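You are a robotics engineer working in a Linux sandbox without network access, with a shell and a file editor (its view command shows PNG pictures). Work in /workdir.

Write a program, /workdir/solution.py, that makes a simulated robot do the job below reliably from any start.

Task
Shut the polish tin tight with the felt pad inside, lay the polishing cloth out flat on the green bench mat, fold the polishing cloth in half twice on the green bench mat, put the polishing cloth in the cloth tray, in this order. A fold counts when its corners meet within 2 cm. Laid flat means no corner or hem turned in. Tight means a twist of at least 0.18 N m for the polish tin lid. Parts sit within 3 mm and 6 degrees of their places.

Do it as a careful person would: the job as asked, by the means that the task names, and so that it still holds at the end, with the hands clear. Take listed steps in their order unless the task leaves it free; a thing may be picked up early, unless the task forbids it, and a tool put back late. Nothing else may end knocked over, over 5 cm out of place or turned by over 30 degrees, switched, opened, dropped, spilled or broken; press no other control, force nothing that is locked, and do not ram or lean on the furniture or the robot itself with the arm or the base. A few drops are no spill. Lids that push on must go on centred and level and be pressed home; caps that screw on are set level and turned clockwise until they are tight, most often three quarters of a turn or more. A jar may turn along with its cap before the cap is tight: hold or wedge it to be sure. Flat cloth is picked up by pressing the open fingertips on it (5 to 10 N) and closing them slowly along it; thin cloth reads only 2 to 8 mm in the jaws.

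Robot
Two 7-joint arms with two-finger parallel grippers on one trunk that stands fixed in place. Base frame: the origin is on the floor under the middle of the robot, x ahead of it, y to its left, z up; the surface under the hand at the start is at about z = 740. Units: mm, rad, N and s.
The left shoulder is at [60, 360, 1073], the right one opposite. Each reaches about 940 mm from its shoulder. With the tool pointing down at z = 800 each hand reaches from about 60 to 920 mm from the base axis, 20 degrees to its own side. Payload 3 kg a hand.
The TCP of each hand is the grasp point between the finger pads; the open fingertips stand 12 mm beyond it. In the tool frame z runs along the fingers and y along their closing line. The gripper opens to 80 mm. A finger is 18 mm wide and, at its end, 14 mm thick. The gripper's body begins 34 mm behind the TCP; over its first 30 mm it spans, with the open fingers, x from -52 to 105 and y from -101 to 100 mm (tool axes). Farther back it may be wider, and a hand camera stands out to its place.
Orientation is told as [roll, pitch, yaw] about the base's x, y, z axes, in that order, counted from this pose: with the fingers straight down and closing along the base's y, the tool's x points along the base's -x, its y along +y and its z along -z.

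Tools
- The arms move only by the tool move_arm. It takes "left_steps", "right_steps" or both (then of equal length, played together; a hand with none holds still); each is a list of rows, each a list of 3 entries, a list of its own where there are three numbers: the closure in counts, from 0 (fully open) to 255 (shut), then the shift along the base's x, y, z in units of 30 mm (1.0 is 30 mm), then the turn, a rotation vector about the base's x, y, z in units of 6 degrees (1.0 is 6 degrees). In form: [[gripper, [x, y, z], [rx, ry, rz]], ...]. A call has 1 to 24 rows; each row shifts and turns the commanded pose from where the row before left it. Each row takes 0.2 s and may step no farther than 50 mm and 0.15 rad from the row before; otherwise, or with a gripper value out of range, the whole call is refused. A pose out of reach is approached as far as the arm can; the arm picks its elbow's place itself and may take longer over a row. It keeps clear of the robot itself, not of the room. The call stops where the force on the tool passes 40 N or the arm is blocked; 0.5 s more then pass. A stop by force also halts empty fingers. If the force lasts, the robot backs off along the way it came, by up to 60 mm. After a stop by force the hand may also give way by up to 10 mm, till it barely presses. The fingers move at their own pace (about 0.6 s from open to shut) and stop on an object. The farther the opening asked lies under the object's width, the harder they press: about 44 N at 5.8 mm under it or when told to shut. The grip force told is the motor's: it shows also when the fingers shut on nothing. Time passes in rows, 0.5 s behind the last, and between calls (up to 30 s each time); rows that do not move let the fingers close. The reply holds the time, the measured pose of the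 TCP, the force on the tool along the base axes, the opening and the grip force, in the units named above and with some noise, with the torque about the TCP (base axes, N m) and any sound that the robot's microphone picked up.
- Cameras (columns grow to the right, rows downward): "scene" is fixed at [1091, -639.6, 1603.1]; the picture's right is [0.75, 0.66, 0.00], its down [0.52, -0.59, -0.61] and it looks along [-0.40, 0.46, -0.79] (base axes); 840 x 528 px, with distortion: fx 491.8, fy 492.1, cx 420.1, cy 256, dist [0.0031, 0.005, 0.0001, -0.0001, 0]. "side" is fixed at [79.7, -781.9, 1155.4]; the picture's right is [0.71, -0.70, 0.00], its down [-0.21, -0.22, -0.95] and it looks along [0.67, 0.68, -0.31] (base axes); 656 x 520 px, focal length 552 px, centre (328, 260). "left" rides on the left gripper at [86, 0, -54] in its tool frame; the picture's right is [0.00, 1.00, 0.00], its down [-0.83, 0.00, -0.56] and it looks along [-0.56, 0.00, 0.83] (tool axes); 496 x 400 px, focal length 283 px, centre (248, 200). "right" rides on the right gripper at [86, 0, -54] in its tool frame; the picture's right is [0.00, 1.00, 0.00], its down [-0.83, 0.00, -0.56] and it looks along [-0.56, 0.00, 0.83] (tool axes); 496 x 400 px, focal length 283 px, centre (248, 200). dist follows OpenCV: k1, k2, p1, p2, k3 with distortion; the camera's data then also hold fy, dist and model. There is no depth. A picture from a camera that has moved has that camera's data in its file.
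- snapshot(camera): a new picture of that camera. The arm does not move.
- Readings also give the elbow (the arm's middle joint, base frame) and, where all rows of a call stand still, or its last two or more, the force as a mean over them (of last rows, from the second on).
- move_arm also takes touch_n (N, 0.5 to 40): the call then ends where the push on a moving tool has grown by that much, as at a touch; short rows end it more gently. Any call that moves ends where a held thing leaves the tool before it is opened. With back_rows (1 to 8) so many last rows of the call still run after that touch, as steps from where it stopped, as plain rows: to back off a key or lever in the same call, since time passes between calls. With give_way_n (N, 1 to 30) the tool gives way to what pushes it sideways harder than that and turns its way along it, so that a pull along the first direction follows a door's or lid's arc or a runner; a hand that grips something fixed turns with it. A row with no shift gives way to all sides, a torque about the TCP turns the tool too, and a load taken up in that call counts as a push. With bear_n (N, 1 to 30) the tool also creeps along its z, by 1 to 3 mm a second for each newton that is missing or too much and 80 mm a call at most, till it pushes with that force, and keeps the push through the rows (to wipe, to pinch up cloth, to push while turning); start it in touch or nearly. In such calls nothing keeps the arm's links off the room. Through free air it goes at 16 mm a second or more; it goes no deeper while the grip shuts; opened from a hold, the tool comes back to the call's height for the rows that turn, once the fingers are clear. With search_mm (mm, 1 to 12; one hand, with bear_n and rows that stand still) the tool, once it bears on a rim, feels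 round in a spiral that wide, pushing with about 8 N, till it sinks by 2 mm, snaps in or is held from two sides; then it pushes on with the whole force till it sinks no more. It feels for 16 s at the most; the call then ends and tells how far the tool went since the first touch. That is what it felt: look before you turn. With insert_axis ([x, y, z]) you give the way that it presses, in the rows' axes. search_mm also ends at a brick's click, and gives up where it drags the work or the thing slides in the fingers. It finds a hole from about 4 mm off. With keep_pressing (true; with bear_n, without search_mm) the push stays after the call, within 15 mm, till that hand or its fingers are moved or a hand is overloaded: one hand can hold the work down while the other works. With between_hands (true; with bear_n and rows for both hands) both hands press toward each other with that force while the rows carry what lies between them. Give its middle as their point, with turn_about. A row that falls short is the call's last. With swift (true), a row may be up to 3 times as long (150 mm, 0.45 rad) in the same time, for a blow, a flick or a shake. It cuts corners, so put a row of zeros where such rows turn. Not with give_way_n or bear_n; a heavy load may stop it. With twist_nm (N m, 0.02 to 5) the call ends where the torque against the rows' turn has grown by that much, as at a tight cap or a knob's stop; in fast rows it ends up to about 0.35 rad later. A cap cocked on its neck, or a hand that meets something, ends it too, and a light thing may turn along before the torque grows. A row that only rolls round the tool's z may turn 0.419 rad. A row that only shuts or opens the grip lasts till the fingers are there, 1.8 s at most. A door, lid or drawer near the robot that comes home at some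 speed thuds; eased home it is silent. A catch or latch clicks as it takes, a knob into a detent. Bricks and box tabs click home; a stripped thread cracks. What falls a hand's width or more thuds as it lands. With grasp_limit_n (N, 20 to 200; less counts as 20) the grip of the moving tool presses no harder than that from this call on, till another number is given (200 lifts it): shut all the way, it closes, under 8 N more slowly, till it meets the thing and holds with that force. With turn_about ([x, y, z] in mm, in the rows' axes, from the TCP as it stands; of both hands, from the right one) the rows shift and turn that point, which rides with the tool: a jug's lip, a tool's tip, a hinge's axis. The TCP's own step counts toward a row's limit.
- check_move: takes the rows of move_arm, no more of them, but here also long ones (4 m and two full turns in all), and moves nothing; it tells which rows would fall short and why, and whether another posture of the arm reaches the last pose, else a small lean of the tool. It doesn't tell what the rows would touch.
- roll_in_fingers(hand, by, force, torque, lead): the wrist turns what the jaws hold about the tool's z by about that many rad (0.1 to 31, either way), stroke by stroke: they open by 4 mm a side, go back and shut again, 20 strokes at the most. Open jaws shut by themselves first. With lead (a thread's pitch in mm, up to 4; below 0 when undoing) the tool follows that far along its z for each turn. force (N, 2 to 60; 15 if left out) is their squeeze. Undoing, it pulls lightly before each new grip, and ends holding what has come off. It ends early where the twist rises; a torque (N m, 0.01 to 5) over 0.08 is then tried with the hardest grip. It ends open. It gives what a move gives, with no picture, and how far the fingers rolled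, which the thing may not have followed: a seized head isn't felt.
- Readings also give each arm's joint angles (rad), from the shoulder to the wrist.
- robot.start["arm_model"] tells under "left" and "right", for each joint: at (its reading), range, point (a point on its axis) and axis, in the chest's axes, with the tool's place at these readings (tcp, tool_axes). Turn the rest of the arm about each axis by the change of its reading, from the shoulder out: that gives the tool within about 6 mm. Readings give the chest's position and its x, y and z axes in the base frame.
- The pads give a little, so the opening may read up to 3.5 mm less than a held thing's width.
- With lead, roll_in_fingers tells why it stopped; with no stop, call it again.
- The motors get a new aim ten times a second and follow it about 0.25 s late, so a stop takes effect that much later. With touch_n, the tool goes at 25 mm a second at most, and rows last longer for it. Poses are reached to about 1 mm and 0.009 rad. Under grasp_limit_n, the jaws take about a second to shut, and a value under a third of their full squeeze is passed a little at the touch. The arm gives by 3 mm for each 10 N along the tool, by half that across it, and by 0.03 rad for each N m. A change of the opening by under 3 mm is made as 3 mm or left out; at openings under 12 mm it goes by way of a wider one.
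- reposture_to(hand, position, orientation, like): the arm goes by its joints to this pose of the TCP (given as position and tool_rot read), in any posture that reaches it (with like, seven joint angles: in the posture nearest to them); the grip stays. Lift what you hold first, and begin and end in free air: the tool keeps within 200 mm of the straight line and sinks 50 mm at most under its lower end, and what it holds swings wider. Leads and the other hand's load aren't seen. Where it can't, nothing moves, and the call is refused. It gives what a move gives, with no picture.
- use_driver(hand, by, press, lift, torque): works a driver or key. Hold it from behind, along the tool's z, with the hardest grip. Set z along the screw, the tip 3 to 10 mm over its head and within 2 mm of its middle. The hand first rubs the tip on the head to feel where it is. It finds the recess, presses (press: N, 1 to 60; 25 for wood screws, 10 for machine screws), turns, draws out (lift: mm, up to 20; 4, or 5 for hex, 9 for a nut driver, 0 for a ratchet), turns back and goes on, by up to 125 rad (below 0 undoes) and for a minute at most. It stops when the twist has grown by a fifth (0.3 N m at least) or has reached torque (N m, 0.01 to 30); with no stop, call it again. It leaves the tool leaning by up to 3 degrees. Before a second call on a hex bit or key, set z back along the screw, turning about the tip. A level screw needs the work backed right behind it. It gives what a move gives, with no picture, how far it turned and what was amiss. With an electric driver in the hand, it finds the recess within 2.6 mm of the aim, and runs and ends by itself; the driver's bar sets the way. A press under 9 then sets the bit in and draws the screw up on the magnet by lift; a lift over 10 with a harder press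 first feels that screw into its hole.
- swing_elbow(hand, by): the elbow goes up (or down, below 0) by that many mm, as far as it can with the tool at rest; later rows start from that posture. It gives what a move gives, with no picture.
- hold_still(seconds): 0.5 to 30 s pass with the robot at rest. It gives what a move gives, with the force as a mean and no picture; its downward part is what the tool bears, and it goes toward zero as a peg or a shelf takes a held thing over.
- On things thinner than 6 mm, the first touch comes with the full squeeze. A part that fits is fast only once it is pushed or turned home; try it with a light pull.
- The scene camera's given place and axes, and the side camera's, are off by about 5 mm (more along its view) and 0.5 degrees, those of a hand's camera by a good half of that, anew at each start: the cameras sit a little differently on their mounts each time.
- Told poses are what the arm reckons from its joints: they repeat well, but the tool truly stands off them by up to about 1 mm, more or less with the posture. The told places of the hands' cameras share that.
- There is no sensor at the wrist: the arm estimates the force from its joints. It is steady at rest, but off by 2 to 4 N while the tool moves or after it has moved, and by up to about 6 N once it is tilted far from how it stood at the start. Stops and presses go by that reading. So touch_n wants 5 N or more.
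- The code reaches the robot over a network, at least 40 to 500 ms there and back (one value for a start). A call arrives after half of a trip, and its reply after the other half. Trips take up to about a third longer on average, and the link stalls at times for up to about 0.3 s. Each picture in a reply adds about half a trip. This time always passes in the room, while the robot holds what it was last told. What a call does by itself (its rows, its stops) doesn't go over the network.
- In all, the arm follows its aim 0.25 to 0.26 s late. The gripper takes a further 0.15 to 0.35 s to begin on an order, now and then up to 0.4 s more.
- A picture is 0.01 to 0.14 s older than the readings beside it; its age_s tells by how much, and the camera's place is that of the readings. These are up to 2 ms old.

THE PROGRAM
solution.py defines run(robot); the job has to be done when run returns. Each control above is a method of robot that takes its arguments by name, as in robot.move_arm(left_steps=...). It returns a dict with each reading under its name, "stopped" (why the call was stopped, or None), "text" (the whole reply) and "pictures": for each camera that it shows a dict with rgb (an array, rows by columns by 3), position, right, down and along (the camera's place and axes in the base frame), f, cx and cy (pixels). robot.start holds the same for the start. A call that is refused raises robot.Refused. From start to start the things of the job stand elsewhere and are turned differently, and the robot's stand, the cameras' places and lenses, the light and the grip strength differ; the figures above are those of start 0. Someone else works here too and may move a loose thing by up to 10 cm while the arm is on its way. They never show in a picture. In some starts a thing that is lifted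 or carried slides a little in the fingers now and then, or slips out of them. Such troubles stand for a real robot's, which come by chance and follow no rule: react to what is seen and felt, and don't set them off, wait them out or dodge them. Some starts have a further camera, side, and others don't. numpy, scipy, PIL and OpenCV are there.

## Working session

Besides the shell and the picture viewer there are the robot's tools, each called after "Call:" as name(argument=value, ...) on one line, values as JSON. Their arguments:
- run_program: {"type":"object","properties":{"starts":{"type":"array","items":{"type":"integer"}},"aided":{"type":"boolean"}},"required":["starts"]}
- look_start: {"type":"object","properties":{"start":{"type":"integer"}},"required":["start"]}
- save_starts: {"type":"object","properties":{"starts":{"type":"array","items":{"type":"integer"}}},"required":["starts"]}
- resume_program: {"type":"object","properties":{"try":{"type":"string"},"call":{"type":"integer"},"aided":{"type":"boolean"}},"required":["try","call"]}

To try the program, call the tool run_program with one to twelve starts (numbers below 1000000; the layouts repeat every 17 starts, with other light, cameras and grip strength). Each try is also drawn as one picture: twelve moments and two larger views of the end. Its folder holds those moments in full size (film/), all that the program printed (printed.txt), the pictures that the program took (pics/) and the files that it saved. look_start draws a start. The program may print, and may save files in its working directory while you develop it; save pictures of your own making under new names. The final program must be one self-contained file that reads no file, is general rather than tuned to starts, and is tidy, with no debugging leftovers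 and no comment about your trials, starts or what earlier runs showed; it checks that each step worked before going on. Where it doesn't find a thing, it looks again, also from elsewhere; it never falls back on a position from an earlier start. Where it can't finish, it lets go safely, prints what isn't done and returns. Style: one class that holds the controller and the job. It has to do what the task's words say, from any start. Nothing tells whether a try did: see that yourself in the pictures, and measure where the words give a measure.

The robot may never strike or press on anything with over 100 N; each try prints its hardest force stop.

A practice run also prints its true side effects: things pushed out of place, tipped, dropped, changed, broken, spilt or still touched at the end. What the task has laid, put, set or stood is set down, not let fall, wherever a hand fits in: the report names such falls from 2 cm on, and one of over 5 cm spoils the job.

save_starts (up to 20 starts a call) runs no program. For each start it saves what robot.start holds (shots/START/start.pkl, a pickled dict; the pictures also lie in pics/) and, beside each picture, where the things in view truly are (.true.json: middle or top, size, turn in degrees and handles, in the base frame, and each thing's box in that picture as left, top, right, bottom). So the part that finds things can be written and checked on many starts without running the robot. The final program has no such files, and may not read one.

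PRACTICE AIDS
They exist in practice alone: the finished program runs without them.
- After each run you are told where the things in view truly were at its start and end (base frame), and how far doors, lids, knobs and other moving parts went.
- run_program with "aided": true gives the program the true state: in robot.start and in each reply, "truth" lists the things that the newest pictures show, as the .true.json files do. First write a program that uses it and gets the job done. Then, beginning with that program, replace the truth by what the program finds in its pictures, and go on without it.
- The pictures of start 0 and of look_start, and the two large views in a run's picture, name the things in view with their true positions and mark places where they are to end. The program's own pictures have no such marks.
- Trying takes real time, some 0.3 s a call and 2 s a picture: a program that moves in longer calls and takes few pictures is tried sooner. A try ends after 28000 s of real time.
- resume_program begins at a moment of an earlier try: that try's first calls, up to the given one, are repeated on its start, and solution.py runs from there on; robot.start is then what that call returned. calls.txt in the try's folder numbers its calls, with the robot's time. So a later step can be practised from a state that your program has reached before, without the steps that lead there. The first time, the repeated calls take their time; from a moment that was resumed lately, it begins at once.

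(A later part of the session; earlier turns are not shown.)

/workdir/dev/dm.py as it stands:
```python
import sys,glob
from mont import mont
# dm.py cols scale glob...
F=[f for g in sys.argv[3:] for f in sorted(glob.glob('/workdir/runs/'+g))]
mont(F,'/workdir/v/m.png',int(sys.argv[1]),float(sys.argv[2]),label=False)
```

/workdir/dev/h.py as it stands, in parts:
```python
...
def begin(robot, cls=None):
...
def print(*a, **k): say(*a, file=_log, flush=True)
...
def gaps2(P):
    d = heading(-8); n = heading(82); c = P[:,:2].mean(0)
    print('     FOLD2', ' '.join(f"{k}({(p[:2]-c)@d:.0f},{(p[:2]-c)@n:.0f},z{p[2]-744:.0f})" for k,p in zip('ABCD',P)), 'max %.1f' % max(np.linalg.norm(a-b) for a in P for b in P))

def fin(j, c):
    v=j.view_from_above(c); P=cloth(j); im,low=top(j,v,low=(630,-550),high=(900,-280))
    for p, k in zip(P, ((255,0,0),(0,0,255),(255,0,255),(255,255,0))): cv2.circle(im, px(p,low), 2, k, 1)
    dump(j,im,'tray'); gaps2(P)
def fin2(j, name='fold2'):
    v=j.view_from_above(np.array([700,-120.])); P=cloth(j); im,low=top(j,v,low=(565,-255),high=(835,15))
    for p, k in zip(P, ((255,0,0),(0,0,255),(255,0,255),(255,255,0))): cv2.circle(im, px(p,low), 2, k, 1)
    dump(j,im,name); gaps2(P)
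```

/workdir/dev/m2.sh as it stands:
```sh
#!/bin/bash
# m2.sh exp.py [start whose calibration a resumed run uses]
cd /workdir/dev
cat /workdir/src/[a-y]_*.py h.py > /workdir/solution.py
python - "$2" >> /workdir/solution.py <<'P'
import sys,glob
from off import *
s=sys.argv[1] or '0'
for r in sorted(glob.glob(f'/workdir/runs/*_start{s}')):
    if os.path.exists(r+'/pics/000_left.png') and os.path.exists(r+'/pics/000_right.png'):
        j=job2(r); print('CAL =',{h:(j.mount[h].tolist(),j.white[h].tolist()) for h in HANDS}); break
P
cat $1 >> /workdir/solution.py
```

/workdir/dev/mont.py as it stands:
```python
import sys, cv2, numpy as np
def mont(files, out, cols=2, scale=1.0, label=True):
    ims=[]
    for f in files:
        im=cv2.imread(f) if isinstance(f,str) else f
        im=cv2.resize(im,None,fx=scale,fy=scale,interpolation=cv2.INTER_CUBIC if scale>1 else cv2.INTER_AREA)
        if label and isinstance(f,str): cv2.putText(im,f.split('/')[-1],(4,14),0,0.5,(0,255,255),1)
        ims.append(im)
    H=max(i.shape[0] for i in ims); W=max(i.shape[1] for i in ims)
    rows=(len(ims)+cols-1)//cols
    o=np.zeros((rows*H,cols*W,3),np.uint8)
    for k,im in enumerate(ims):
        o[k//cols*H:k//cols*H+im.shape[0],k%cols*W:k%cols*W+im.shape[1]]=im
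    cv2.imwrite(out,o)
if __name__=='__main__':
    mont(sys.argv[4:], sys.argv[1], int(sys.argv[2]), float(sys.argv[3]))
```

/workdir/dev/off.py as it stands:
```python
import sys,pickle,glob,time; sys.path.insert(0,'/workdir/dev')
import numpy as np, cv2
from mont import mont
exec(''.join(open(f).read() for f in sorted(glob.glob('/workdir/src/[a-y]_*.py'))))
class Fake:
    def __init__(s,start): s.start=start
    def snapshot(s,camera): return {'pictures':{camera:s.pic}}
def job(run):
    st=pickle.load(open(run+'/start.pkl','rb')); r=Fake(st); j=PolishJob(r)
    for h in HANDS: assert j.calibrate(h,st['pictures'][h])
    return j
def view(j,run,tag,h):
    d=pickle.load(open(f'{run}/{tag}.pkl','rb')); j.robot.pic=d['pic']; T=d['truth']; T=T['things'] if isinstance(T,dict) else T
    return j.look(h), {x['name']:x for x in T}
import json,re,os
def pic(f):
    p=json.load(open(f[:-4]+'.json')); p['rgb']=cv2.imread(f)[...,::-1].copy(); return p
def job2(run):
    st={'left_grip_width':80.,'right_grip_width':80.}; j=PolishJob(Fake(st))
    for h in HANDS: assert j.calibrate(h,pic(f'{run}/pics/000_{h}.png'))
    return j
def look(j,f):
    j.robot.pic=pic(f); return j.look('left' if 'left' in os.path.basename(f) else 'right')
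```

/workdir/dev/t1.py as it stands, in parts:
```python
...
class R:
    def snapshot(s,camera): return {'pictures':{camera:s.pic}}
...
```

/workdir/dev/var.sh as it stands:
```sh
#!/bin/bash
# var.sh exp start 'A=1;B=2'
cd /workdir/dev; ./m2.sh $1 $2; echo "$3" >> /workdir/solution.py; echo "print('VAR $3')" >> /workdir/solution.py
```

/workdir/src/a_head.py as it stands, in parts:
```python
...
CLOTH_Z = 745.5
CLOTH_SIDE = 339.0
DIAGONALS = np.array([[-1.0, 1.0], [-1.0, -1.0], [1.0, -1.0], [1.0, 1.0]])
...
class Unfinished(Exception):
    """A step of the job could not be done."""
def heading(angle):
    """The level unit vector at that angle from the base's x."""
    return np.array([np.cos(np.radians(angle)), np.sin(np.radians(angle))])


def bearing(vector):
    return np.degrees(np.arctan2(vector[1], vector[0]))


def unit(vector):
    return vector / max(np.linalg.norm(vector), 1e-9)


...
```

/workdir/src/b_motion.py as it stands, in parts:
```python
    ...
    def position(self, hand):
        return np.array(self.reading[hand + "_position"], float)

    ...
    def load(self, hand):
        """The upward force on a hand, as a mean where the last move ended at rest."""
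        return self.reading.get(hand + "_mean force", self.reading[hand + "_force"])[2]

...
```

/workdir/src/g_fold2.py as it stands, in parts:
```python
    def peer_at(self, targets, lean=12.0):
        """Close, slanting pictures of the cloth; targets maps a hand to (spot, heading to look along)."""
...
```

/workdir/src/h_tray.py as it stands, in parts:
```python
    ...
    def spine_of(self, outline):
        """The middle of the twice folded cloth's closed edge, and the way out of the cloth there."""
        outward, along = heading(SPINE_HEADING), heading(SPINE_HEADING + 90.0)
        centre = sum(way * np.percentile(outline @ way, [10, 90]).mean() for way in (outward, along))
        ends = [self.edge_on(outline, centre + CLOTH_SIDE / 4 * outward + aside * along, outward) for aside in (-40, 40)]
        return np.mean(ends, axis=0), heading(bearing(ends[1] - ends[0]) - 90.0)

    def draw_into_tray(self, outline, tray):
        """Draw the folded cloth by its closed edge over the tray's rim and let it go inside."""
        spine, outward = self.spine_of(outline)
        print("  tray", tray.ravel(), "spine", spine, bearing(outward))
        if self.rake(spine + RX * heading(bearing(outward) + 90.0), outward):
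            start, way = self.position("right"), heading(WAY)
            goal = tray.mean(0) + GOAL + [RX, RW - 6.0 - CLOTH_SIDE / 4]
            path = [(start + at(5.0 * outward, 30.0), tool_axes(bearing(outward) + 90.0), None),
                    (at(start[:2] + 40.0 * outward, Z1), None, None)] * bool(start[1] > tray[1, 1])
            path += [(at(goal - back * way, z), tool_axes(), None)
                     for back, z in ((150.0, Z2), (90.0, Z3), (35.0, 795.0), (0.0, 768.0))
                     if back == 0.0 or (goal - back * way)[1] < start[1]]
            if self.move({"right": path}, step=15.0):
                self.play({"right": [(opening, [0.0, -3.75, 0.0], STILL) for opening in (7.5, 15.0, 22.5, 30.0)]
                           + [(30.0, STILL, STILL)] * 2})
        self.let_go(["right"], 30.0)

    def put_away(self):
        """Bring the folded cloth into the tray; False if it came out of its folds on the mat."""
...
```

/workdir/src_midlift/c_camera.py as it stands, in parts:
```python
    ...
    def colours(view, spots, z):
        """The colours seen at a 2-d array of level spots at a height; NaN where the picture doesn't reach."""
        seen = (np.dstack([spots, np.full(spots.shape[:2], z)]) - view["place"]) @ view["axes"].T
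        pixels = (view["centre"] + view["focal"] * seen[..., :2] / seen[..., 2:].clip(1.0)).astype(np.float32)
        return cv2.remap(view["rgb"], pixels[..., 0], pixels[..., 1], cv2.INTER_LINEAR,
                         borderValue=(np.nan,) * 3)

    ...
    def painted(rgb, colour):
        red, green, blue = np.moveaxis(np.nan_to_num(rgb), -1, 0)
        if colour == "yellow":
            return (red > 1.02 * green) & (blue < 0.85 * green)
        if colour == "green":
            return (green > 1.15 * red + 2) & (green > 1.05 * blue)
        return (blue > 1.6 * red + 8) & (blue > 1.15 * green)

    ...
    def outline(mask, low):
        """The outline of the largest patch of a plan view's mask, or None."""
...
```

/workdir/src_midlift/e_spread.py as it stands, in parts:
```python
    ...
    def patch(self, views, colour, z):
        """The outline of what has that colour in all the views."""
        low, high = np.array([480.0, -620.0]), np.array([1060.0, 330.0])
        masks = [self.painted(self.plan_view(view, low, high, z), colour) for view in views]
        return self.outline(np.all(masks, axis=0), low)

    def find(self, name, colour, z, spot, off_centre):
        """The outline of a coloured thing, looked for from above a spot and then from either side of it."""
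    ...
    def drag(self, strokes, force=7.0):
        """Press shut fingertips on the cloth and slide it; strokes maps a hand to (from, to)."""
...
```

View /workdir/v/m.png

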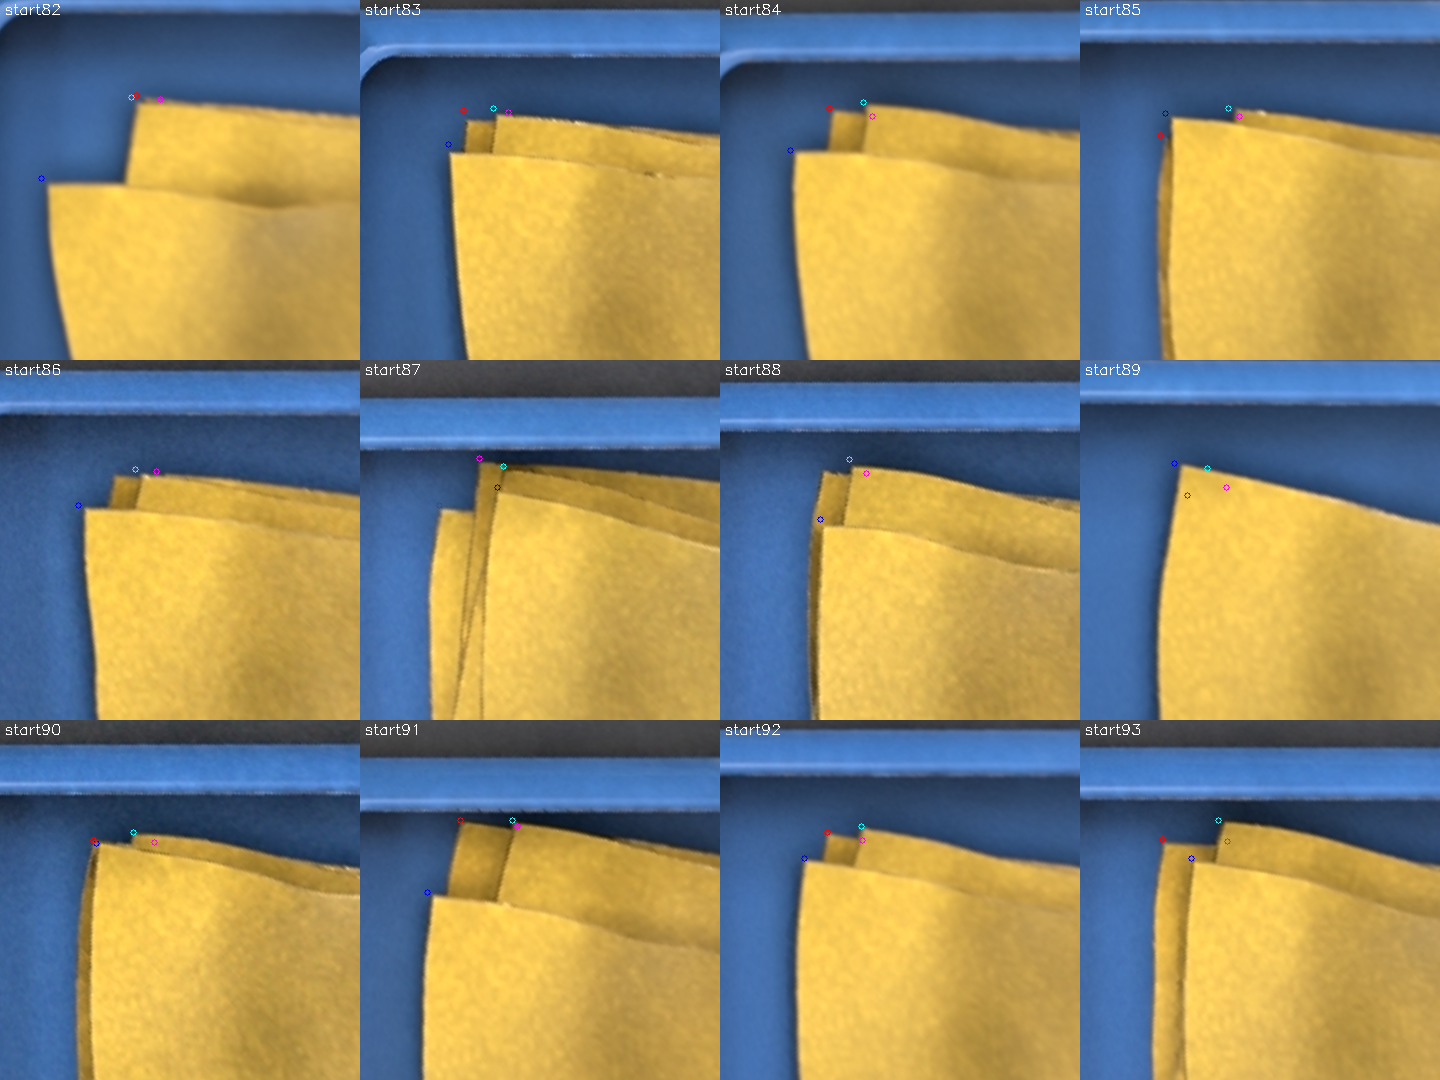

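```bash
cd /workdir/dev; cat > t4.py <<'E'
from off import *
np.set_printoptions(precision=1,suppress=True,linewidth=200)
TH=float(os.environ.get('TH',0.02)); SG=float(os.environ.get('SG',2.5)); Z=748.
class J(PolishJob):
    def top_edge(s,view,spot,inward,length=22.,deepest=40.):
        depths,sides=np.arange(-15.,deepest+15.,0.25),np.arange(-length/2,length/2+.1,1.)
        spots=spot+depths[None,:,None]*inward+sides[:,None,None]*np.array([-inward[1],inward[0]])
        shade=np.log(cv2.GaussianBlur(np.nan_to_num(s.colours(view,spots,Z))[...,0],(0,0),sigmaX=1.2,sigmaY=1.0)+5.)
        fine=gaussian_filter1d(shade,SG,axis=1,order=1); coarse=gaussian_filter1d(shade,10.,axis=1,order=1)
        step=(fine-coarse.clip(0))*8
        pl,slopes=np.meshgrid(np.arange(-8.,deepest,0.25),np.arange(-0.3,0.301,0.015))
        lines=pl[...,None]+slopes[...,None]*sides
        r=map_coordinates(step,np.broadcast_arrays(np.arange(len(sides)),(lines-depths[0])*4),order=1).clip(-3*TH,3*TH).mean(2)
        prof=r.max(0); pk=np.flatnonzero((prof>TH)&(prof>=maximum_filter(prof,13)))
        s.prof=prof
        if not len(pk): return 0.,0.
        k=pk[-1]; s.inner=prof[k+16:].max() if k+16<len(prof) else 0; s.res=prof[k]
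        return pl[0,k],slopes[r[:,k].argmax(),0]
j=J(Fake({'left_grip_width':80.,'right_grip_width':80.}))
kind=sys.argv[1]; k=int(sys.argv[2]); ims=[]
for f in sorted(glob.glob(f'/workdir/runs/13[67]_*/{kind}*.pkl')):
    d=pickle.load(open(f,'rb')); P=d['P']; v=dict(d['V'][k]); v['rgb']=v['rgb'].astype(np.float32)
    c=P[:,:2].mean(0); g=np.arange(-35,55,0.25)
    al=heading(-8 if kind=='mat' else -4); dn=np.array([al[1],-al[0]])
    spots=c+g[None,:,None]*al+g[:,None,None]*dn
    rgb=np.nan_to_num(j.colours(v,spots,Z)); m=cv2.medianBlur(j.painted(rgb,'yellow').astype(np.uint8),5)
    rows,cols=np.nonzero(m); y0=g[rows[g[cols]<20].min()]; x0=g[cols[g[rows]<20].min()]
    S=c+x0*al+y0*dn
    gy,_=j.top_edge(v,S+32*al,dn); r1=(j.res,j.inner)
    gx,_=j.top_edge(v,S+(gy+14)*dn,al); r2=(j.res,j.inner)
    gy2,sl=j.top_edge(v,S+(gx+14)*al,dn); r3=(j.res,j.inner); gy2-=sl*14*np.sign(np.array([-dn[1],dn[0]])@al)
    A=S+gx*al+gy2*dn
    T=(P[:,:2]-S)@np.array([al,dn]).T
    print(f.split('/')[3],'gap',np.array([gx,gy2]),'err',np.array([gx,gy2])-T[0],'resp',np.round(np.array([r1,r2,r3]).ravel()*1000),'BCD',T[1:].ravel())
    im=(rgb/np.percentile(rgb,99)*255).clip(0,255).astype(np.uint8)[...,::-1].copy()
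    for p,col in ((P[0,:2],(255,0,0)),(A,(0,0,255)),(S,(255,255,255))):
        cv2.circle(im,(int(((p-c)@al+35)*4),int(((p-c)@dn+35)*4)),4,col,1)
    cv2.putText(im,f.split('/')[3],(4,14),0,0.5,(255,255,255),1); ims.append(cv2.resize(im,None,fx=.7,fy=.7,interpolation=cv2.INTER_AREA))
while len(ims)%6: ims.append(ims[0]*0)
cv2.imwrite('/workdir/v/m.png',np.vstack([np.hstack(ims[i:i+6]) for i in range(0,len(ims),6)]))
E
python t4.py tray 1; python t4.py mat 1
```

```text
136_start70 gap [ 3.2 14. ] err [-0.1  1.7] resp [60.  8. 60.  5. 60.  9.] BCD [11.6  0.7  4.5 -0.8 11.6  0.7]
136_start71 gap [1.  0.6] err [1.3 0.7] resp [60. 12. 60. 19. 60. 11.] BCD [25.9  3.1 18.8  1.6  7.6 -1.6]
136_start72 gap [27.2 13.4] err [-0.5  3.7] resp [27. 11. 60. -0. 60. 11.] BCD [ 1.9 11.5 15.4 -9.5 17.9 -2.7]
136_start72 gap [27.2 26.3] err [-0.7  2.6] resp [25. 13. 60. 10. 54.  9.] BCD [ 2.  25.5 16.1 -2.5 19.  10.3]
136_start73 gap [1.5 0.8] err [ 1.3 -0.2] resp [60. 11. 60.  9. 60. 12.] BCD [ 1.5  6.   8.3  2.5  7.1 -0.5]
136_start74 gap [8.5 0.6] err [1.2 1.6] resp [60.  9. 60. 10. 60. 14.] BCD [6.  9.  2.4 0.3 9.4 0.8]
136_start74 gap [10.5  2.6] err [-0.7  0.3] resp [37. 19. 60.  9. 60. 16.] BCD [ 7.6  8.6  4.  -0.2 12.1  1.3]
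136_start75 gap [ 0.2 18.9] err [0.7 2.1] resp [60.  7. 60.  6. 60.  9.] BCD [14.7  3.8 13.3 -1.1  5.4  0.4]
136_start75 gap [-0.5 17.3] err [-1.2  1.1] resp [60.  8. 60.  5. 60. 12.] BCD [16.   5.1 15.6  0.1  7.7  0.7]
136_start75 gap [-1.  15.7] err [-2.2  0.5] resp [57. 11. 60. 10. 52. 12.] BCD [16.5  5.1 15.2  0.2 10.2  0.5]
136_start76 gap [2.8 1. ] err [2.4 1.3] resp [60. 17. 60. 16. 60. 12.] BCD [20.7  4.3 25.6  2.9  7.4  1.2]
136_start77 gap [1.  3.4] err [1.3 1.8] resp [55. 11. 60. 12. 29. 14.] BCD [15.7  0.4  7.9  3.   7.7  1. ]
136_start78 gap [21.2 14. ] err [4.  3.2] resp [48.  9. 60. -4. 51.  8.] BCD [ 0.2 11.   1.5  0.8  8.   7.4]
136_start79 gap [12.5  2.7] err [0.7 2.7] resp [60. 12. 60. 13. 60. 15.] BCD [ 7.8  1.2  7.8  0.2  2.6 -1.4]
136_start80 gap [1.5 3.3] err [2.8 2.2] resp [60. 13. 60. 16. 60. 12.] BCD [15.8  0.9  6.8  1.5  7.7  0.5]
136_start81 gap [ 1.2 26.1] err [3.  3.2] resp [60. 10. 58. 10. 60. 14.] BCD [12.1  5.9  3.7 -0.5  2.9  2.6]
137_start82 gap [ 2.2 22.9] err [3.6 0.9] resp [60.  8. 60. 16. 60.  8.] BCD [22.2  0.4 27.1  0.  19.1 -0.4]
137_start83 gap [ 2.8 11.4] err [4.1 3.8] resp [53. 11. 60. 18. 60. 11.] BCD [ 4.2  1.2 15.2  0.4 10.  -1.2]
137_start84 gap [ 1.8 14. ] err [3.8 1.8] resp [60.  9. 60. 12. 60.  8.] BCD [ 9.4  3.3 19.4  3.6 16.2 -0.1]
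137_start85 gap [3.5 2.7] err [3.6 0.9] resp [53.  7. 60. 14. 59.  9.] BCD [ 0.4  8.9 20.   2.5 15.8 -0.2]
137_start86 gap [ 2.  10.5] err [4.6 2.2] resp [60. 12. 60. 16. 60. 13.] BCD [ 6.   1.7 17.9 -0.2 11.8 -0.8]
137_start87 gap [14.8  8.1] err [1.5 2.8] resp [60. 12. 60.  9. 60. 13.] BCD [ 1.8 13.1 10.9  0.5 16.   1.1]
137_start88 gap [ 3.5 15.9] err [2.6 2.7] resp [60. 13. 60. 18. 60. 11.] BCD [ 2.1  2.  13.1  2.2  7.9 -1.4]
137_start89 gap [1.5 0.6] err [1.6 1.6] resp [60. 10. 60.  9. 60. 15.] BCD [ 5.6  8.6 15.4  6.   9.   0.4]
137_start90 gap [3.5 3.7] err [1.7 1. ] resp [60. 13. 60. 13. 60. 17.] BCD [ 2.8  3.6 17.8  2.6 11.6  0. ]
137_start91 gap [ 0.5 21. ] err [2.4 2.8] resp [60.  7. 60. 13. 60. 13.] BCD [ 7.   1.5 21.   1.6 18.9 -0.3]
137_start92 gap [1.2 9.9] err [1.5 2.5] resp [60.  8. 60. 11. 60. 12.] BCD [ 7.5  2.9 15.5  3.3 14.2 -0.6]
137_start93 gap [ 9.5 11.5] err [2.5 2.8] resp [60. 13. 60. 12. 60. 12.] BCD [ 1.8  7.1 17.8  6.  14.4  0.2]
136_start70 gap [7.5 8.5] err [1.9 1.2] resp [60. 15. 60. 12. 60. 15.] BCD [15.4  4.9  2.9  2.6  6.1  3.2]
136_start71 gap [2.2 1.5] err [2.6 3.1] resp [60. 12. 60. 17. 60. 15.] BCD [25.1 -0.2 15.2  1.2  3.9 -0.3]
136_start72 gap [15.8  1.4] err [-0.2  1. ] resp [60. 10. 60.  8. 60. 11.] BCD [ 0.6 34.9  2.2  3.4  3.3  4.2]
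136_start73 gap [1.5 1.9] err [2.9 0.8] resp [60. 16. 60. 11. 60. 15.] BCD [ 5.2 12.3  9.5  6.6  6.8  2. ]
136_start74 gap [7.8 2.7] err [ 3.5 -0.5] resp [60. 16. 60. 16. 60. 18.] BCD [17.6 12.4  8.2  2.6 -0.   8.8]
136_start75 gap [2.8 2.9] err [ 2.7 -1. ] resp [46. 14. 60. 15. 44. 13.] BCD [16.   9.8 13.8  1.   6.1  4.1]
136_start76 gap [2.8 1.4] err [ 2.  -0.1] resp [60. 13. 60. 20. 60. 14.] BCD [18.7  7.1 23.5  5.4  4.1  4.1]
136_start77 gap [1.5 1.3] err [0.7 2.1] resp [60. 11. 60. 12. 60. 12.] BCD [23.4  2.1  6.7  5.5  1.2  2.2]
136_start78 gap [14.5  1.8] err [1.1 0.7] resp [60. 11. 60.  9. 60. 11.] BCD [ 6.9 12.1  5.6  3.2  2.1  6.7]
136_start79 gap [14.  1.] err [3.1 2.4] resp [60. 12. 60.  9. 60. 13.] BCD [ 5.5 10.5  4.4  2.6 -0.7  2.3]
136_start80 gap [2.2 2.6] err [2.1 1.2] resp [60.  9. 60. 16. 60. 11.] BCD [18.8  4.9  6.5  3.6  9.6  4.1]
136_start81 gap [1.2 1. ] err [-1.2 -0.8] resp [20. 11. 60. 10. 60. 10.] BCD [20.9  4.2  5.4  1.3  2.3  0.8]
137_start82 gap [2.2 2.5] err [3.3 0.2] resp [60. 13. 60. 18. 60. 13.] BCD [12.6  5.5 16.4  4.   8.   2.1]
137_start83 gap [2.  1.5] err [3.4 2.2] resp [60. 13. 60. 17. 60. 14.] BCD [ 3.7  6.7 11.   1.6  4.7 -0.5]
137_start84 gap [1.5 2.3] err [ 2.4 -0.4] resp [60. 11. 60. 14. 60. 12.] BCD [ 9.7  6.3 20.1  7.8 10.   1.2]
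137_start85 gap [2.8 4.9] err [ 2.4 -0.1] resp [56. 14. 60. 13. 55. 13.] BCD [11.7 13.6 27.8  6.3 14.1  2.1]
137_start86 gap [2.5 4.1] err [3.2 1.5] resp [60. 11. 60. 11. 60. 10.] BCD [ 6.8  5.6 16.3  1.2  6.5  3.6]
137_start87 gap [5.5 3.4] err [ 1.1 -1.9] resp [60. 10. 51.  4. 60.  4.] BCD [ 1.8 15.7 10.2  3.4  9.5  5.6]
137_start88 gap [2.2 2.1] err [2.3 0.3] resp [60. 16. 60. 18. 60. 16.] BCD [10.5  4.4 18.7  5.2  8.9  0.6]
137_start89 gap [1.5 1. ] err [ 1.4 -1.1] resp [60.  9. 60. 11. 60. 13.] BCD [ 5.2  9.5 15.7  5.   5.9  0.3]
137_start90 gap [1.8 2.8] err [1.9 0.8] resp [60. 14. 60. 15. 60. 15.] BCD [ 7.9  8.9 19.3  4.3  8.   2.8]
137_start91 gap [1.8 3.2] err [1.3 1.3] resp [60.  9. 60. 14. 60. 11.] BCD [ 3.4  8.6 16.8  3.7 15.4  0.8]
137_start92 gap [1.8 2.5] err [2.7 3.1] resp [60. 14. 60. 11. 60. 13.] BCD [ 8.1  6.2 11.9  4.6 10.1 -1.2]
137_start93 gap [6.5 2.5] err [ 2.1 -1.1] resp [60. 11. 60.  8. 60. 10.] BCD [ 2.1 16.1 15.4 10.2  8.2  2.1]
```

View /workdir/v/m.png

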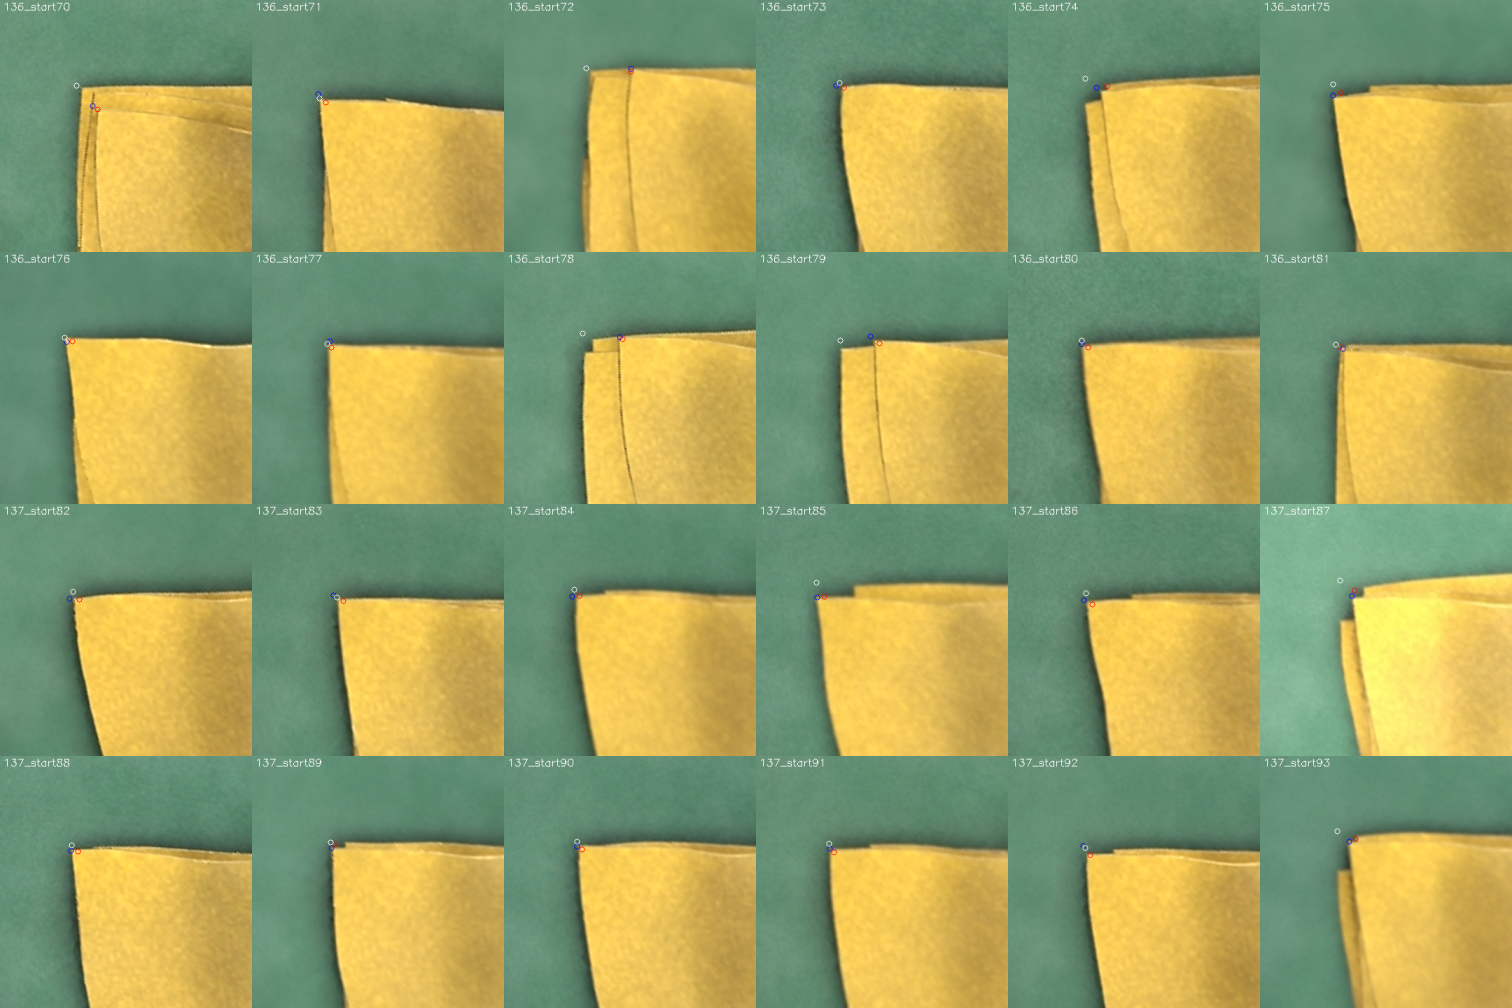

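```bash
cd /workdir; cp -r src src_137; cat > src/g_match.py <<'E'

    def top_edge(self, view, spot, inward):
        """How far inward of a spot the innermost step in shade lies, which is the top layer's edge, and its slant."""
        depths, sides = np.arange(-15.0, 55.0, 0.25), np.arange(-11.0, 11.1)
        spots = spot + depths[None, :, None] * inward + sides[:, None, None] * np.array([-inward[1], inward[0]])
        red = np.nan_to_num(self.colours(view, spots, PACKET_Z))[..., 0]
        shade = np.log(cv2.GaussianBlur(red, (0, 0), sigmaX=1.2, sigmaY=1.0) + 5.0)
        step = 8.0 * (gaussian_filter1d(shade, 2.5, order=1) - gaussian_filter1d(shade, 10.0, order=1).clip(0.0))
        gaps, slants = np.meshgrid(np.arange(-8.0, 40.0, 0.25), np.arange(-0.36, 0.361, 0.015))
        lines = gaps[..., None] + slants[..., None] * sides
        strength = map_coordinates(step, np.broadcast_arrays(np.arange(len(sides)), (lines - depths[0]) * 4), order=1)
        clear = strength.clip(-0.06, 0.06).mean(2).max(0) > 0.026
        if not clear.any():
            return 0.0, 0.0
        innermost = np.abs(gaps - gaps[0, clear].max() + 1.0) <= 1.5
        best = np.where(innermost, strength.clip(-0.2, 0.2).mean(2), -1.0).argmax()
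        return gaps.flat[best], slants.flat[best]

    def top_corner(self, tip, ways):
        """The corner of the box round all layers at a tip, and how far along the ways the top layer's lies from it."""
        view = self.peer_at({"right": (tip, ways.sum(0))}, PLEAN)["right"]
        grid = np.dstack(np.meshgrid(np.arange(-35.0, 30.0, 0.5), np.arange(-35.0, 30.0, 0.5)))
        cloth = self.painted(self.colours(view, tip + grid @ ways, PACKET_Z), "yellow")
        cloth = cv2.medianBlur(cloth.astype(np.uint8), 5) > 0
        if not cloth.any():
            raise Unfinished("the folded cloth's corners are not seen")
        box = tip + grid[cloth].min(0) @ ways
        down = self.top_edge(view, box + 32.0 * ways[0], ways[1])[0]
        along = self.top_edge(view, box + (down + 14.0) * ways[1], ways[0])[0]
        down, slant = self.top_edge(view, box + (along + 14.0) * ways[0], ways[1])
        return box, np.array([along, down - 14.0 * slant])

    def even_top_layer(self, outline):
        """Slide the top layer of the twice folded cloth till its corner lies just inside the other three."""
        outward = self.spine_of(outline)[1]
        ways = np.array([heading(bearing(outward) + 90.0), outward])
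        tip = outline[(outline @ ways.sum(0)).argmin()].astype(float)
        for _ in range(NTRY):
            tip, gap = self.top_corner(tip, ways)
            miss = np.array(AIM) - gap
            if gap[0] < 3.5:
                miss[0] = BLIND + 0.3 * max(-miss[1], 0.0)
            print("  top gap", gap, "miss", miss)
            if abs(miss[0]) < TOL[0] and miss[1] > -TOL[1]:
                return True
            miss[1] = min(miss[1], 0.0)
            start = tip + (gap + [PX if miss[0] > 0 else 22.0, PY]) @ ways
            self.drag({"right": (start, start + (miss + 3.5 * unit(miss)) @ ways)})
        return False
E
sed -i 's/^CLOTH_SIDE = 339.0/PACKET_Z = 748.0\nCLOTH_SIDE = 339.0/' src/a_head.py
sed -i 's/^Z1=805/PLEAN=0.;NTRY=5;AIM=(7.,5.);BLIND=8.;TOL=(3.6,4.5);PX=50.;PY=20.\nZ1=805/' src/a_head.py
cat > dev/e87.py <<'E'
class D(Dev):
    def top_corner(s,*a):
        r=super().top_corner(*a); gaps2(np.array(s.robot.truth['polishing cloth']['own_corners'])); return r
def run(robot):
    j = begin(robot, D); j.mat=np.array([[552,-267],[979,168.]])
    tr=j.position('right')[1]<-200; c=np.array([765,-415.] if tr else [700,-120.])
    f=(lambda: fin(j,c)) if tr else (lambda: fin2(j))
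    f(); o=j.patch([j.va],'yellow',CLOTH_Z+3); print(j.even_top_layer(o)); f()
E
cd dev; ./var.sh e87.py 82 'X=1'; ls ../runs/137_*/*.pkl | sed 's/.*start//' | tr '\n' ' '; cat lastn.sh
```

```text
82/mat192.pkl 82/tray213.pkl 83/mat181.pkl 83/tray202.pkl 84/mat187.pkl 84/tray208.pkl 85/mat189.pkl 85/tray210.pkl 86/mat178.pkl 86/tray199.pkl 87/mat211.pkl 87/tray232.pkl 88/mat197.pkl 88/tray218.pkl 89/mat199.pkl 89/tray220.pkl 90/mat278.pkl 90/tray299.pkl 91/mat209.pkl 91/tray230.pkl 92/mat213.pkl 92/tray234.pkl 93/mat185.pkl 93/tray206.pkl #!/bin/bash
# lastn.sh N cols scale : logs and montage of the N newest runs
R=$(ls /workdir/runs | tail -$1); G=""
for r in $R; do echo "== $r"; grep -v "${X:-]  TRUE\|fold2 TRUE}" /workdir/runs/$r/log.txt | sed 's/array//g; s/np.float64//g' | cut -c1-${W:-170}; grep -A14 Traceback /workdir/runs/$r/printed.txt | tail -4; G="$G $r/d*${P:-}.png"; done
cd /workdir/dev; set -f; [ -n "$2" ] && python dm.py $2 $3 $G; true
```

Call:
resume_program(try="137_start82", call=207, aided=true)

```text
start 82: the program ran to its end; ended at 401 s after 29 calls; force stops 0; side effects: none; picture: runs/138_start82/film.png
truly, at the start (base frame, mm): polish tin middle [645.0, 238.0, 760.0], turned -65.0 degrees; felt pad middle [679.0, 353.0, 746.0], turned -54.0 degrees; polish tin lid middle [832.0, 255.0, 746.0], turned -79.0 degrees; polishing cloth middle [765.0, -29.0, 759.0], its own corners [[660.0, 30.0, 745.0], [696.0, -147.0, 745.0], [853.0, -96.0, 745.0], [822.0, 88.0, 745.0]], 33% lying open; green bench mat top [765.0, -50.0, 744.0], turned -90.0 degrees; cloth tray top [765.0, -415.0, 744.0], turned -90.0 degrees; cloth tray middle [765.0, -415.0, 755.0], turned -90.0 degrees
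truly, at the end (base frame, mm): polish tin middle [661.0, 236.0, 760.0], turned -89.0 degrees; felt pad middle [661.0, 236.0, 773.0], turned -78.0 degrees; polish tin lid middle [661.0, 236.0, 776.0], turned -115.0 degrees; polishing cloth middle [808.0, -407.0, 750.0], its own corners [[726.0, -325.0, 747.0], [754.0, -309.0, 745.0], [759.0, -310.0, 747.0], [751.0, -308.0, 748.0]], 25% lying open; green bench mat top [765.0, -50.0, 744.0], turned -90.0 degrees; cloth tray top [765.0, -415.0, 744.0], turned -90.0 degrees; cloth tray middle [765.0, -415.0, 755.0], turned -90.0 degrees
```

```bash
cd /workdir; r=$(ls -d runs/* | tail -1); cat $r/log.txt | cut -c1-160; tail -5 $r/printed.txt
```

```text
VAR X=1
  [2 t=358.1]  TRUE (670,-349,3) (695,-329,1) (700,-329,3) (692,-328,4) open 0.27 top 774.0
     FOLD2 A(-17,-18,z3) B(5,6,z1) C(10,6,z3) D(2,6,z4) max 36.1
     FOLD2 A(-17,-18,z3) B(5,6,z1) C(10,6,z3) D(2,6,z4) max 36.1
  top gap [ 1.  18.8] miss [ 12.1 -13.8]
     FOLD2 A(-18,-17,z3) B(5,6,z1) C(10,6,z3) D(2,6,z4) max 36.4
  top gap [ 0.8 -1.9] miss [8.  6.9]
     FOLD2 A(-19,-17,z3) B(6,6,z1) C(11,5,z3) D(2,6,z4) max 36.7
  top gap [ 0.2 -0.9] miss [8.  5.9]
     FOLD2 A(-18,-16,z3) B(6,5,z1) C(10,6,z3) D(2,6,z4) max 35.8
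  top gap [ 0.5 -1.9] miss [8.  6.9]
     FOLD2 A(-19,-16,z3) B(6,5,z1) C(11,6,z3) D(3,5,z4) max 37.1
  top gap [ 0. -2.] miss [8. 7.]
False
  [29 t=401.1]  TRUE (726,-325,3) (754,-309,1) (759,-310,3) (751,-308,4) open 0.25 top 785.0
     FOLD2 A(-20,-15,z3) B(6,5,z1) C(11,5,z3) D(3,5,z4) max 36.2
```

```bash
cd /workdir/dev; cat e86.py; cat > e88.py <<'E'
def T(j): return np.array(j.robot.truth['polishing cloth']['own_corners'])
def tr(s,name):
    p=s.robot.snapshot(camera='scene')['pictures']['scene']; im=p['rgb'][...,::-1][215:385,300:500]
    cv2.imwrite(f'd{s.robot.n:03d}_{name}.png', cv2.resize(im,None,fx=2,fy=2,interpolation=cv2.INTER_CUBIC)); P=T(s); print(name,s.position('right'),P[2],end=''); gaps2(P)
class D(Dev):
    def rake(s,*a):
        ok=super().rake(*a); tr(s,'raked'); s.tracing=True; return ok
    tracing=False
    def move(s,paths,**k):
        if s.tracing and len(paths.get('right',[]))>2:
            s.tracing=False
            for w in paths['right']:
                ok=super().move({'right':[w]},**k); tr(s,'way')
            return ok
        return super().move(paths,**k)
    def draw_into_tray(s,o,t):
        super().draw_into_tray(o,t); tr(s,'end'); fin(s,t.mean(0))
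def run(robot):
    j = begin(robot, D); j.mat=np.array([[552,-267],[979,168.]]); fin2(j); print(j.put_away())
E
./var.sh e88.py 82 'X=1'
```

```text
def T(j): return np.array(j.robot.truth['polishing cloth']['own_corners'])
def hand(j,name,h):
    im=j.look(h)['rgb'].clip(0,255).astype(np.uint8)[...,::-1]; cv2.imwrite(f'd{j.robot.n:03d}_{name}{h[0]}.png', cv2.resize(im[100:400,48:448],None,fx=.9,fy=.9,interpolation=cv2.INTER_AREA))
def scene(j,name):
    p=j.robot.snapshot(camera='scene')['pictures']['scene']; pos=j.position('right')+[-50,70,-10]; s=np.array([p['right'],p['down'],p['along']])@(pos-p['position']); u,v=(np.array([p['cx'],p['cy']])+p['f']*s[:2]/s[2]).astype(int)
    cv2.imwrite(f'd{j.robot.n:03d}_{name}.png',cv2.resize(p['rgb'][max(v-54,0):v+54,u-72:u+72,::-1],(360,270),interpolation=cv2.INTER_CUBIC))
class D(Dev):
    trace=False
    def rake(s,*a):
        P=T(s); ok=super().rake(*a); hand(s,'rake','right'); gaps2(T(s)); s.trace=True; return ok
    def move(s,paths,**k):
        if not s.trace: return super().move(paths,**k)
        s.trace=False
        for g in paths['right']:
            super().move({'right':[g]},**k); hand(s,'w','right'); print(s.position('right'),s.width('right')); gaps2(T(s))
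        return True
    def let_go(s,*a):
        hand(s,'open','right'); gaps2(T(s)); super().let_go(*a)
    def draw_into_tray(s,o,t):
        super().draw_into_tray(o,t); fin(s,t.mean(0))
def run(robot):
    j = begin(robot, D); j.mat=np.array([[552,-267],[979,168.]]); print(j.put_away())
```

Call:
resume_program(try="137_start82", call=186, aided=true)

```text
start 82: the program ran to its end; ended at 360 s after 35 calls; force stops 0; side effects: none; picture: runs/139_start82/film.png
truly, at the start (base frame, mm): polish tin middle [645.0, 238.0, 760.0], turned -65.0 degrees; felt pad middle [679.0, 353.0, 746.0], turned -54.0 degrees; polish tin lid middle [832.0, 255.0, 746.0], turned -79.0 degrees; polishing cloth middle [765.0, -29.0, 759.0], its own corners [[660.0, 30.0, 745.0], [696.0, -147.0, 745.0], [853.0, -96.0, 745.0], [822.0, 88.0, 745.0]], 33% lying open; green bench mat top [765.0, -50.0, 744.0], turned -90.0 degrees; cloth tray top [765.0, -415.0, 744.0], turned -90.0 degrees; cloth tray middle [765.0, -415.0, 755.0], turned -90.0 degrees
truly, at the end (base frame, mm): polish tin middle [661.0, 236.0, 760.0], turned -89.0 degrees; felt pad middle [661.0, 236.0, 773.0], turned -78.0 degrees; polish tin lid middle [661.0, 236.0, 776.0], turned -115.0 degrees; polishing cloth middle [774.0, -413.0, 748.0], its own corners [[691.0, -327.0, 750.0], [707.0, -324.0, 746.0], [712.0, -323.0, 746.0], [704.0, -321.0, 748.0]], 27% lying open; green bench mat top [765.0, -50.0, 744.0], turned -90.0 degrees; cloth tray top [765.0, -415.0, 744.0], turned -90.0 degrees; cloth tray middle [765.0, -415.0, 755.0], turned -90.0 degrees
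```

```bash
cd /workdir; dev/lastn.sh 1 4 1
```

```text
== 139_start82
VAR X=1
     FOLD2 A(-10,1,z6) B(4,-2,z1) C(7,-0,z2) D(-1,1,z4) max 17.9
  rect [176.1 184.8] 1.02
  tray [ 647. -535.  883. -300.] spine [ 680.4 -220.1] -91.82307900653494
  raked 11.2 [ 737.  -189.2  759.8]
raked [ 737.  -189.2  759.8] [623. -47. 746.]
     FOLD2 A(-10,2,z6) B(4,-2,z1) C(7,-1,z2) D(-1,1,z4) max 18.2
way [ 736.4 -193.7  788.4] [625. -50. 746.]
     FOLD2 A(-10,0,z6) B(4,-2,z1) C(7,-0,z2) D(-1,2,z4) max 17.7
way [ 735.5 -228.5  805. ] [643. -79. 746.]
     FOLD2 A(-9,0,z6) B(2,-2,z1) C(7,-0,z2) D(-0,2,z4) max 16.8
way [ 740.5 -346.   820.9] [ 672. -186.  747.]
     FOLD2 A(-9,-1,z6) B(2,-1,z1) C(6,-0,z3) D(-0,3,z4) max 15.3
way [ 770.  -399.4  814.1] [ 685. -252.  746.]
     FOLD2 A(-11,-3,z7) B(3,-0,z1) C(8,1,z2) D(-0,3,z3) max 20.6
way [ 798.  -445.1  795.9] [ 698. -302.  747.]
     FOLD2 A(-12,-4,z10) B(4,1,z2) C(8,1,z3) D(0,1,z9) max 22.2
way [ 814.2 -476.1  767.7] [ 708. -319.  746.]
     FOLD2 A(-11,-4,z6) B(3,-0,z2) C(8,2,z2) D(-0,2,z4) max 20.8
end [ 814.8 -491.5  827.1] [ 712. -323.  746.]
     FOLD2 A(-12,-5,z6) B(4,0,z2) C(8,2,z2) D(0,3,z4) max 21.7
     FOLD2 A(-12,-5,z6) B(4,0,z2) C(8,2,z2) D(0,3,z4) max 21.7
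  rect [173.7 184.7] 1.02
True
```

View /workdir/v/m.png

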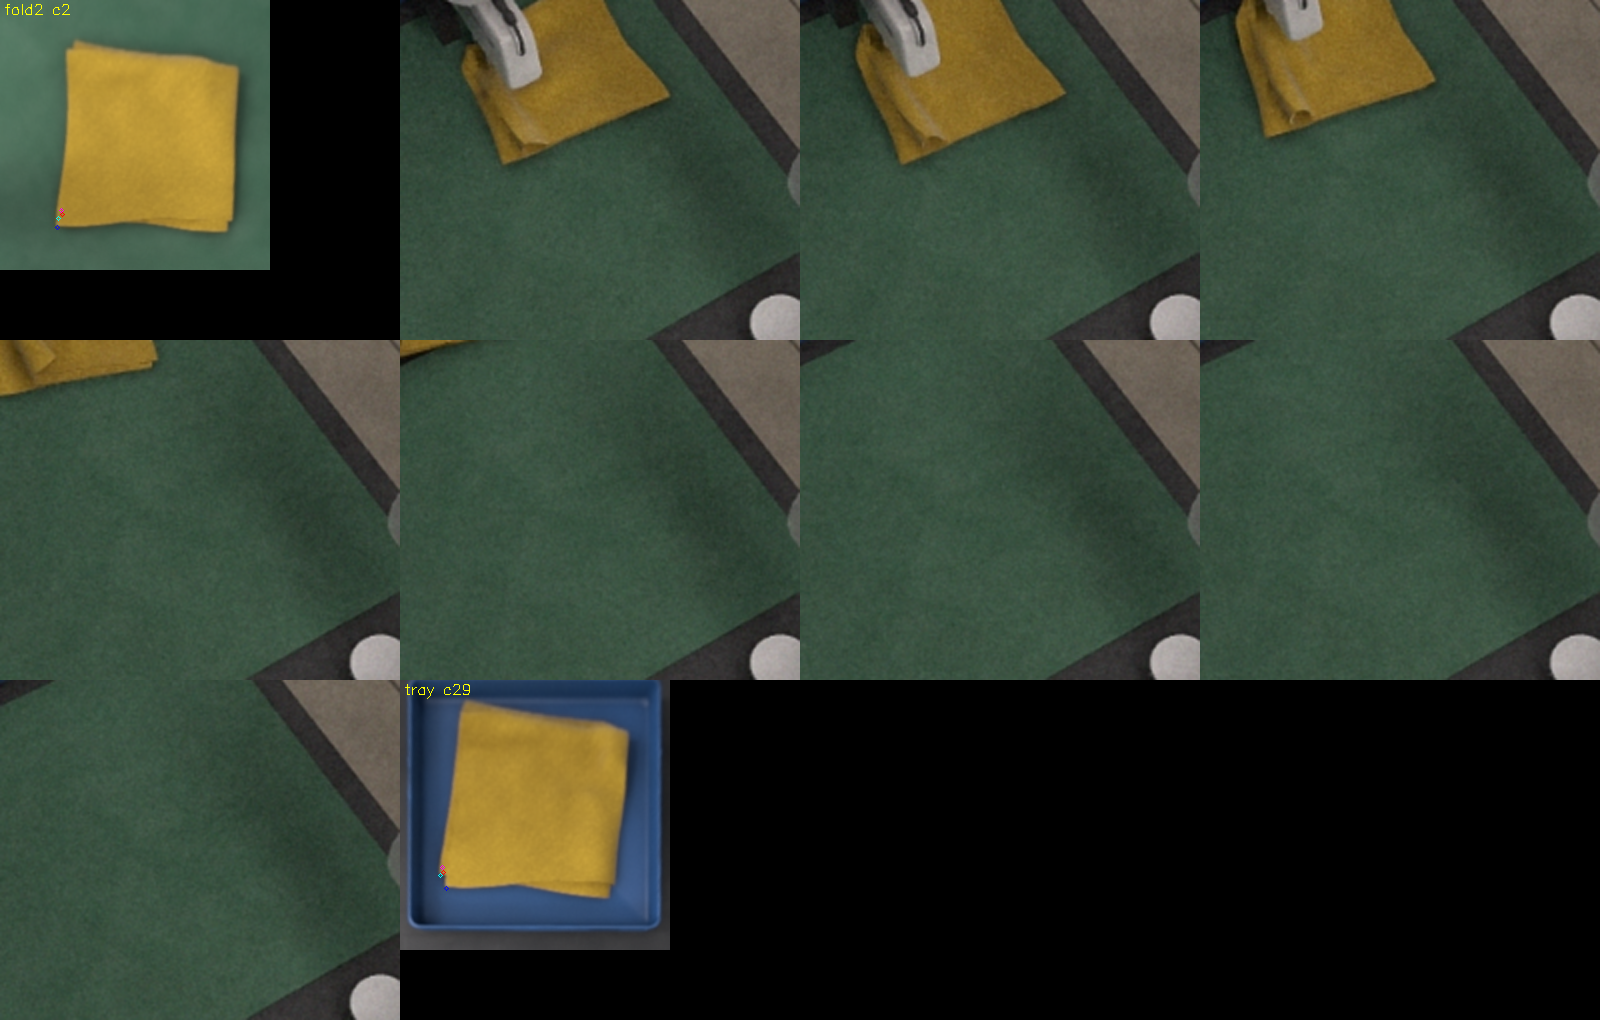

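```bash
cd /workdir; sed -i 's/if self.move({"right": path}, step=15.0):/if self.move({"right": path}, step=TSTEP):/' src/h_tray.py; sed -i 's/^PLEAN=0.;/TSTEP=7.;PLEAN=0.;/' src/a_head.py
cat > dev/e89.py <<'E'
def T(j): return np.array(j.robot.truth['polishing cloth']['own_corners'])
EVEN=1
class D(Dev):
    def top_corner(s,*a):
        r=super().top_corner(*a); gaps2(T(s)); return r
    def draw_into_tray(s,o,t):
        super().draw_into_tray(o,t); fin(s,t.mean(0))
def run(robot):
    j = begin(robot, D); j.mat=np.array([[552,-267],[979,168.]])
    if EVEN:
        o=j.find("cloth","yellow",CLOTH_Z+3,np.array([700,-120.]),80.); print(j.even_top_layer(o))
    fin2(j); print(j.put_away())
E
cd dev; ./var.sh e89.py 82 'X=1'
```

```text
(no output)
```

Call:
resume_program(try="137_start82", call=186, aided=true)

```text
start 82: the program ran to its end; ended at 384 s after 38 calls; force stops 0; side effects: none; picture: runs/140_start82/film.png
truly, at the start (base frame, mm): polish tin middle [645.0, 238.0, 760.0], turned -65.0 degrees; felt pad middle [679.0, 353.0, 746.0], turned -54.0 degrees; polish tin lid middle [832.0, 255.0, 746.0], turned -79.0 degrees; polishing cloth middle [765.0, -29.0, 759.0], its own corners [[660.0, 30.0, 745.0], [696.0, -147.0, 745.0], [853.0, -96.0, 745.0], [822.0, 88.0, 745.0]], 33% lying open; green bench mat top [765.0, -50.0, 744.0], turned -90.0 degrees; cloth tray top [765.0, -415.0, 744.0], turned -90.0 degrees; cloth tray middle [765.0, -415.0, 755.0], turned -90.0 degrees
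truly, at the end (base frame, mm): polish tin middle [661.0, 236.0, 760.0], turned -89.0 degrees; polish tin lid middle [661.0, 236.0, 776.0], turned -115.0 degrees; polishing cloth middle [772.0, -417.0, 750.0], its own corners [[698.0, -326.0, 750.0], [695.0, -336.0, 746.0], [705.0, -333.0, 747.0], [704.0, -327.0, 748.0]], 25% lying open; green bench mat top [765.0, -50.0, 744.0], turned -90.0 degrees; cloth tray top [765.0, -415.0, 744.0], turned -90.0 degrees; cloth tray middle [765.0, -415.0, 755.0], turned -90.0 degrees
```

```bash
cd /workdir/dev; ./var.sh e89.py 84 'X=1'
```

```text
(no output)
```

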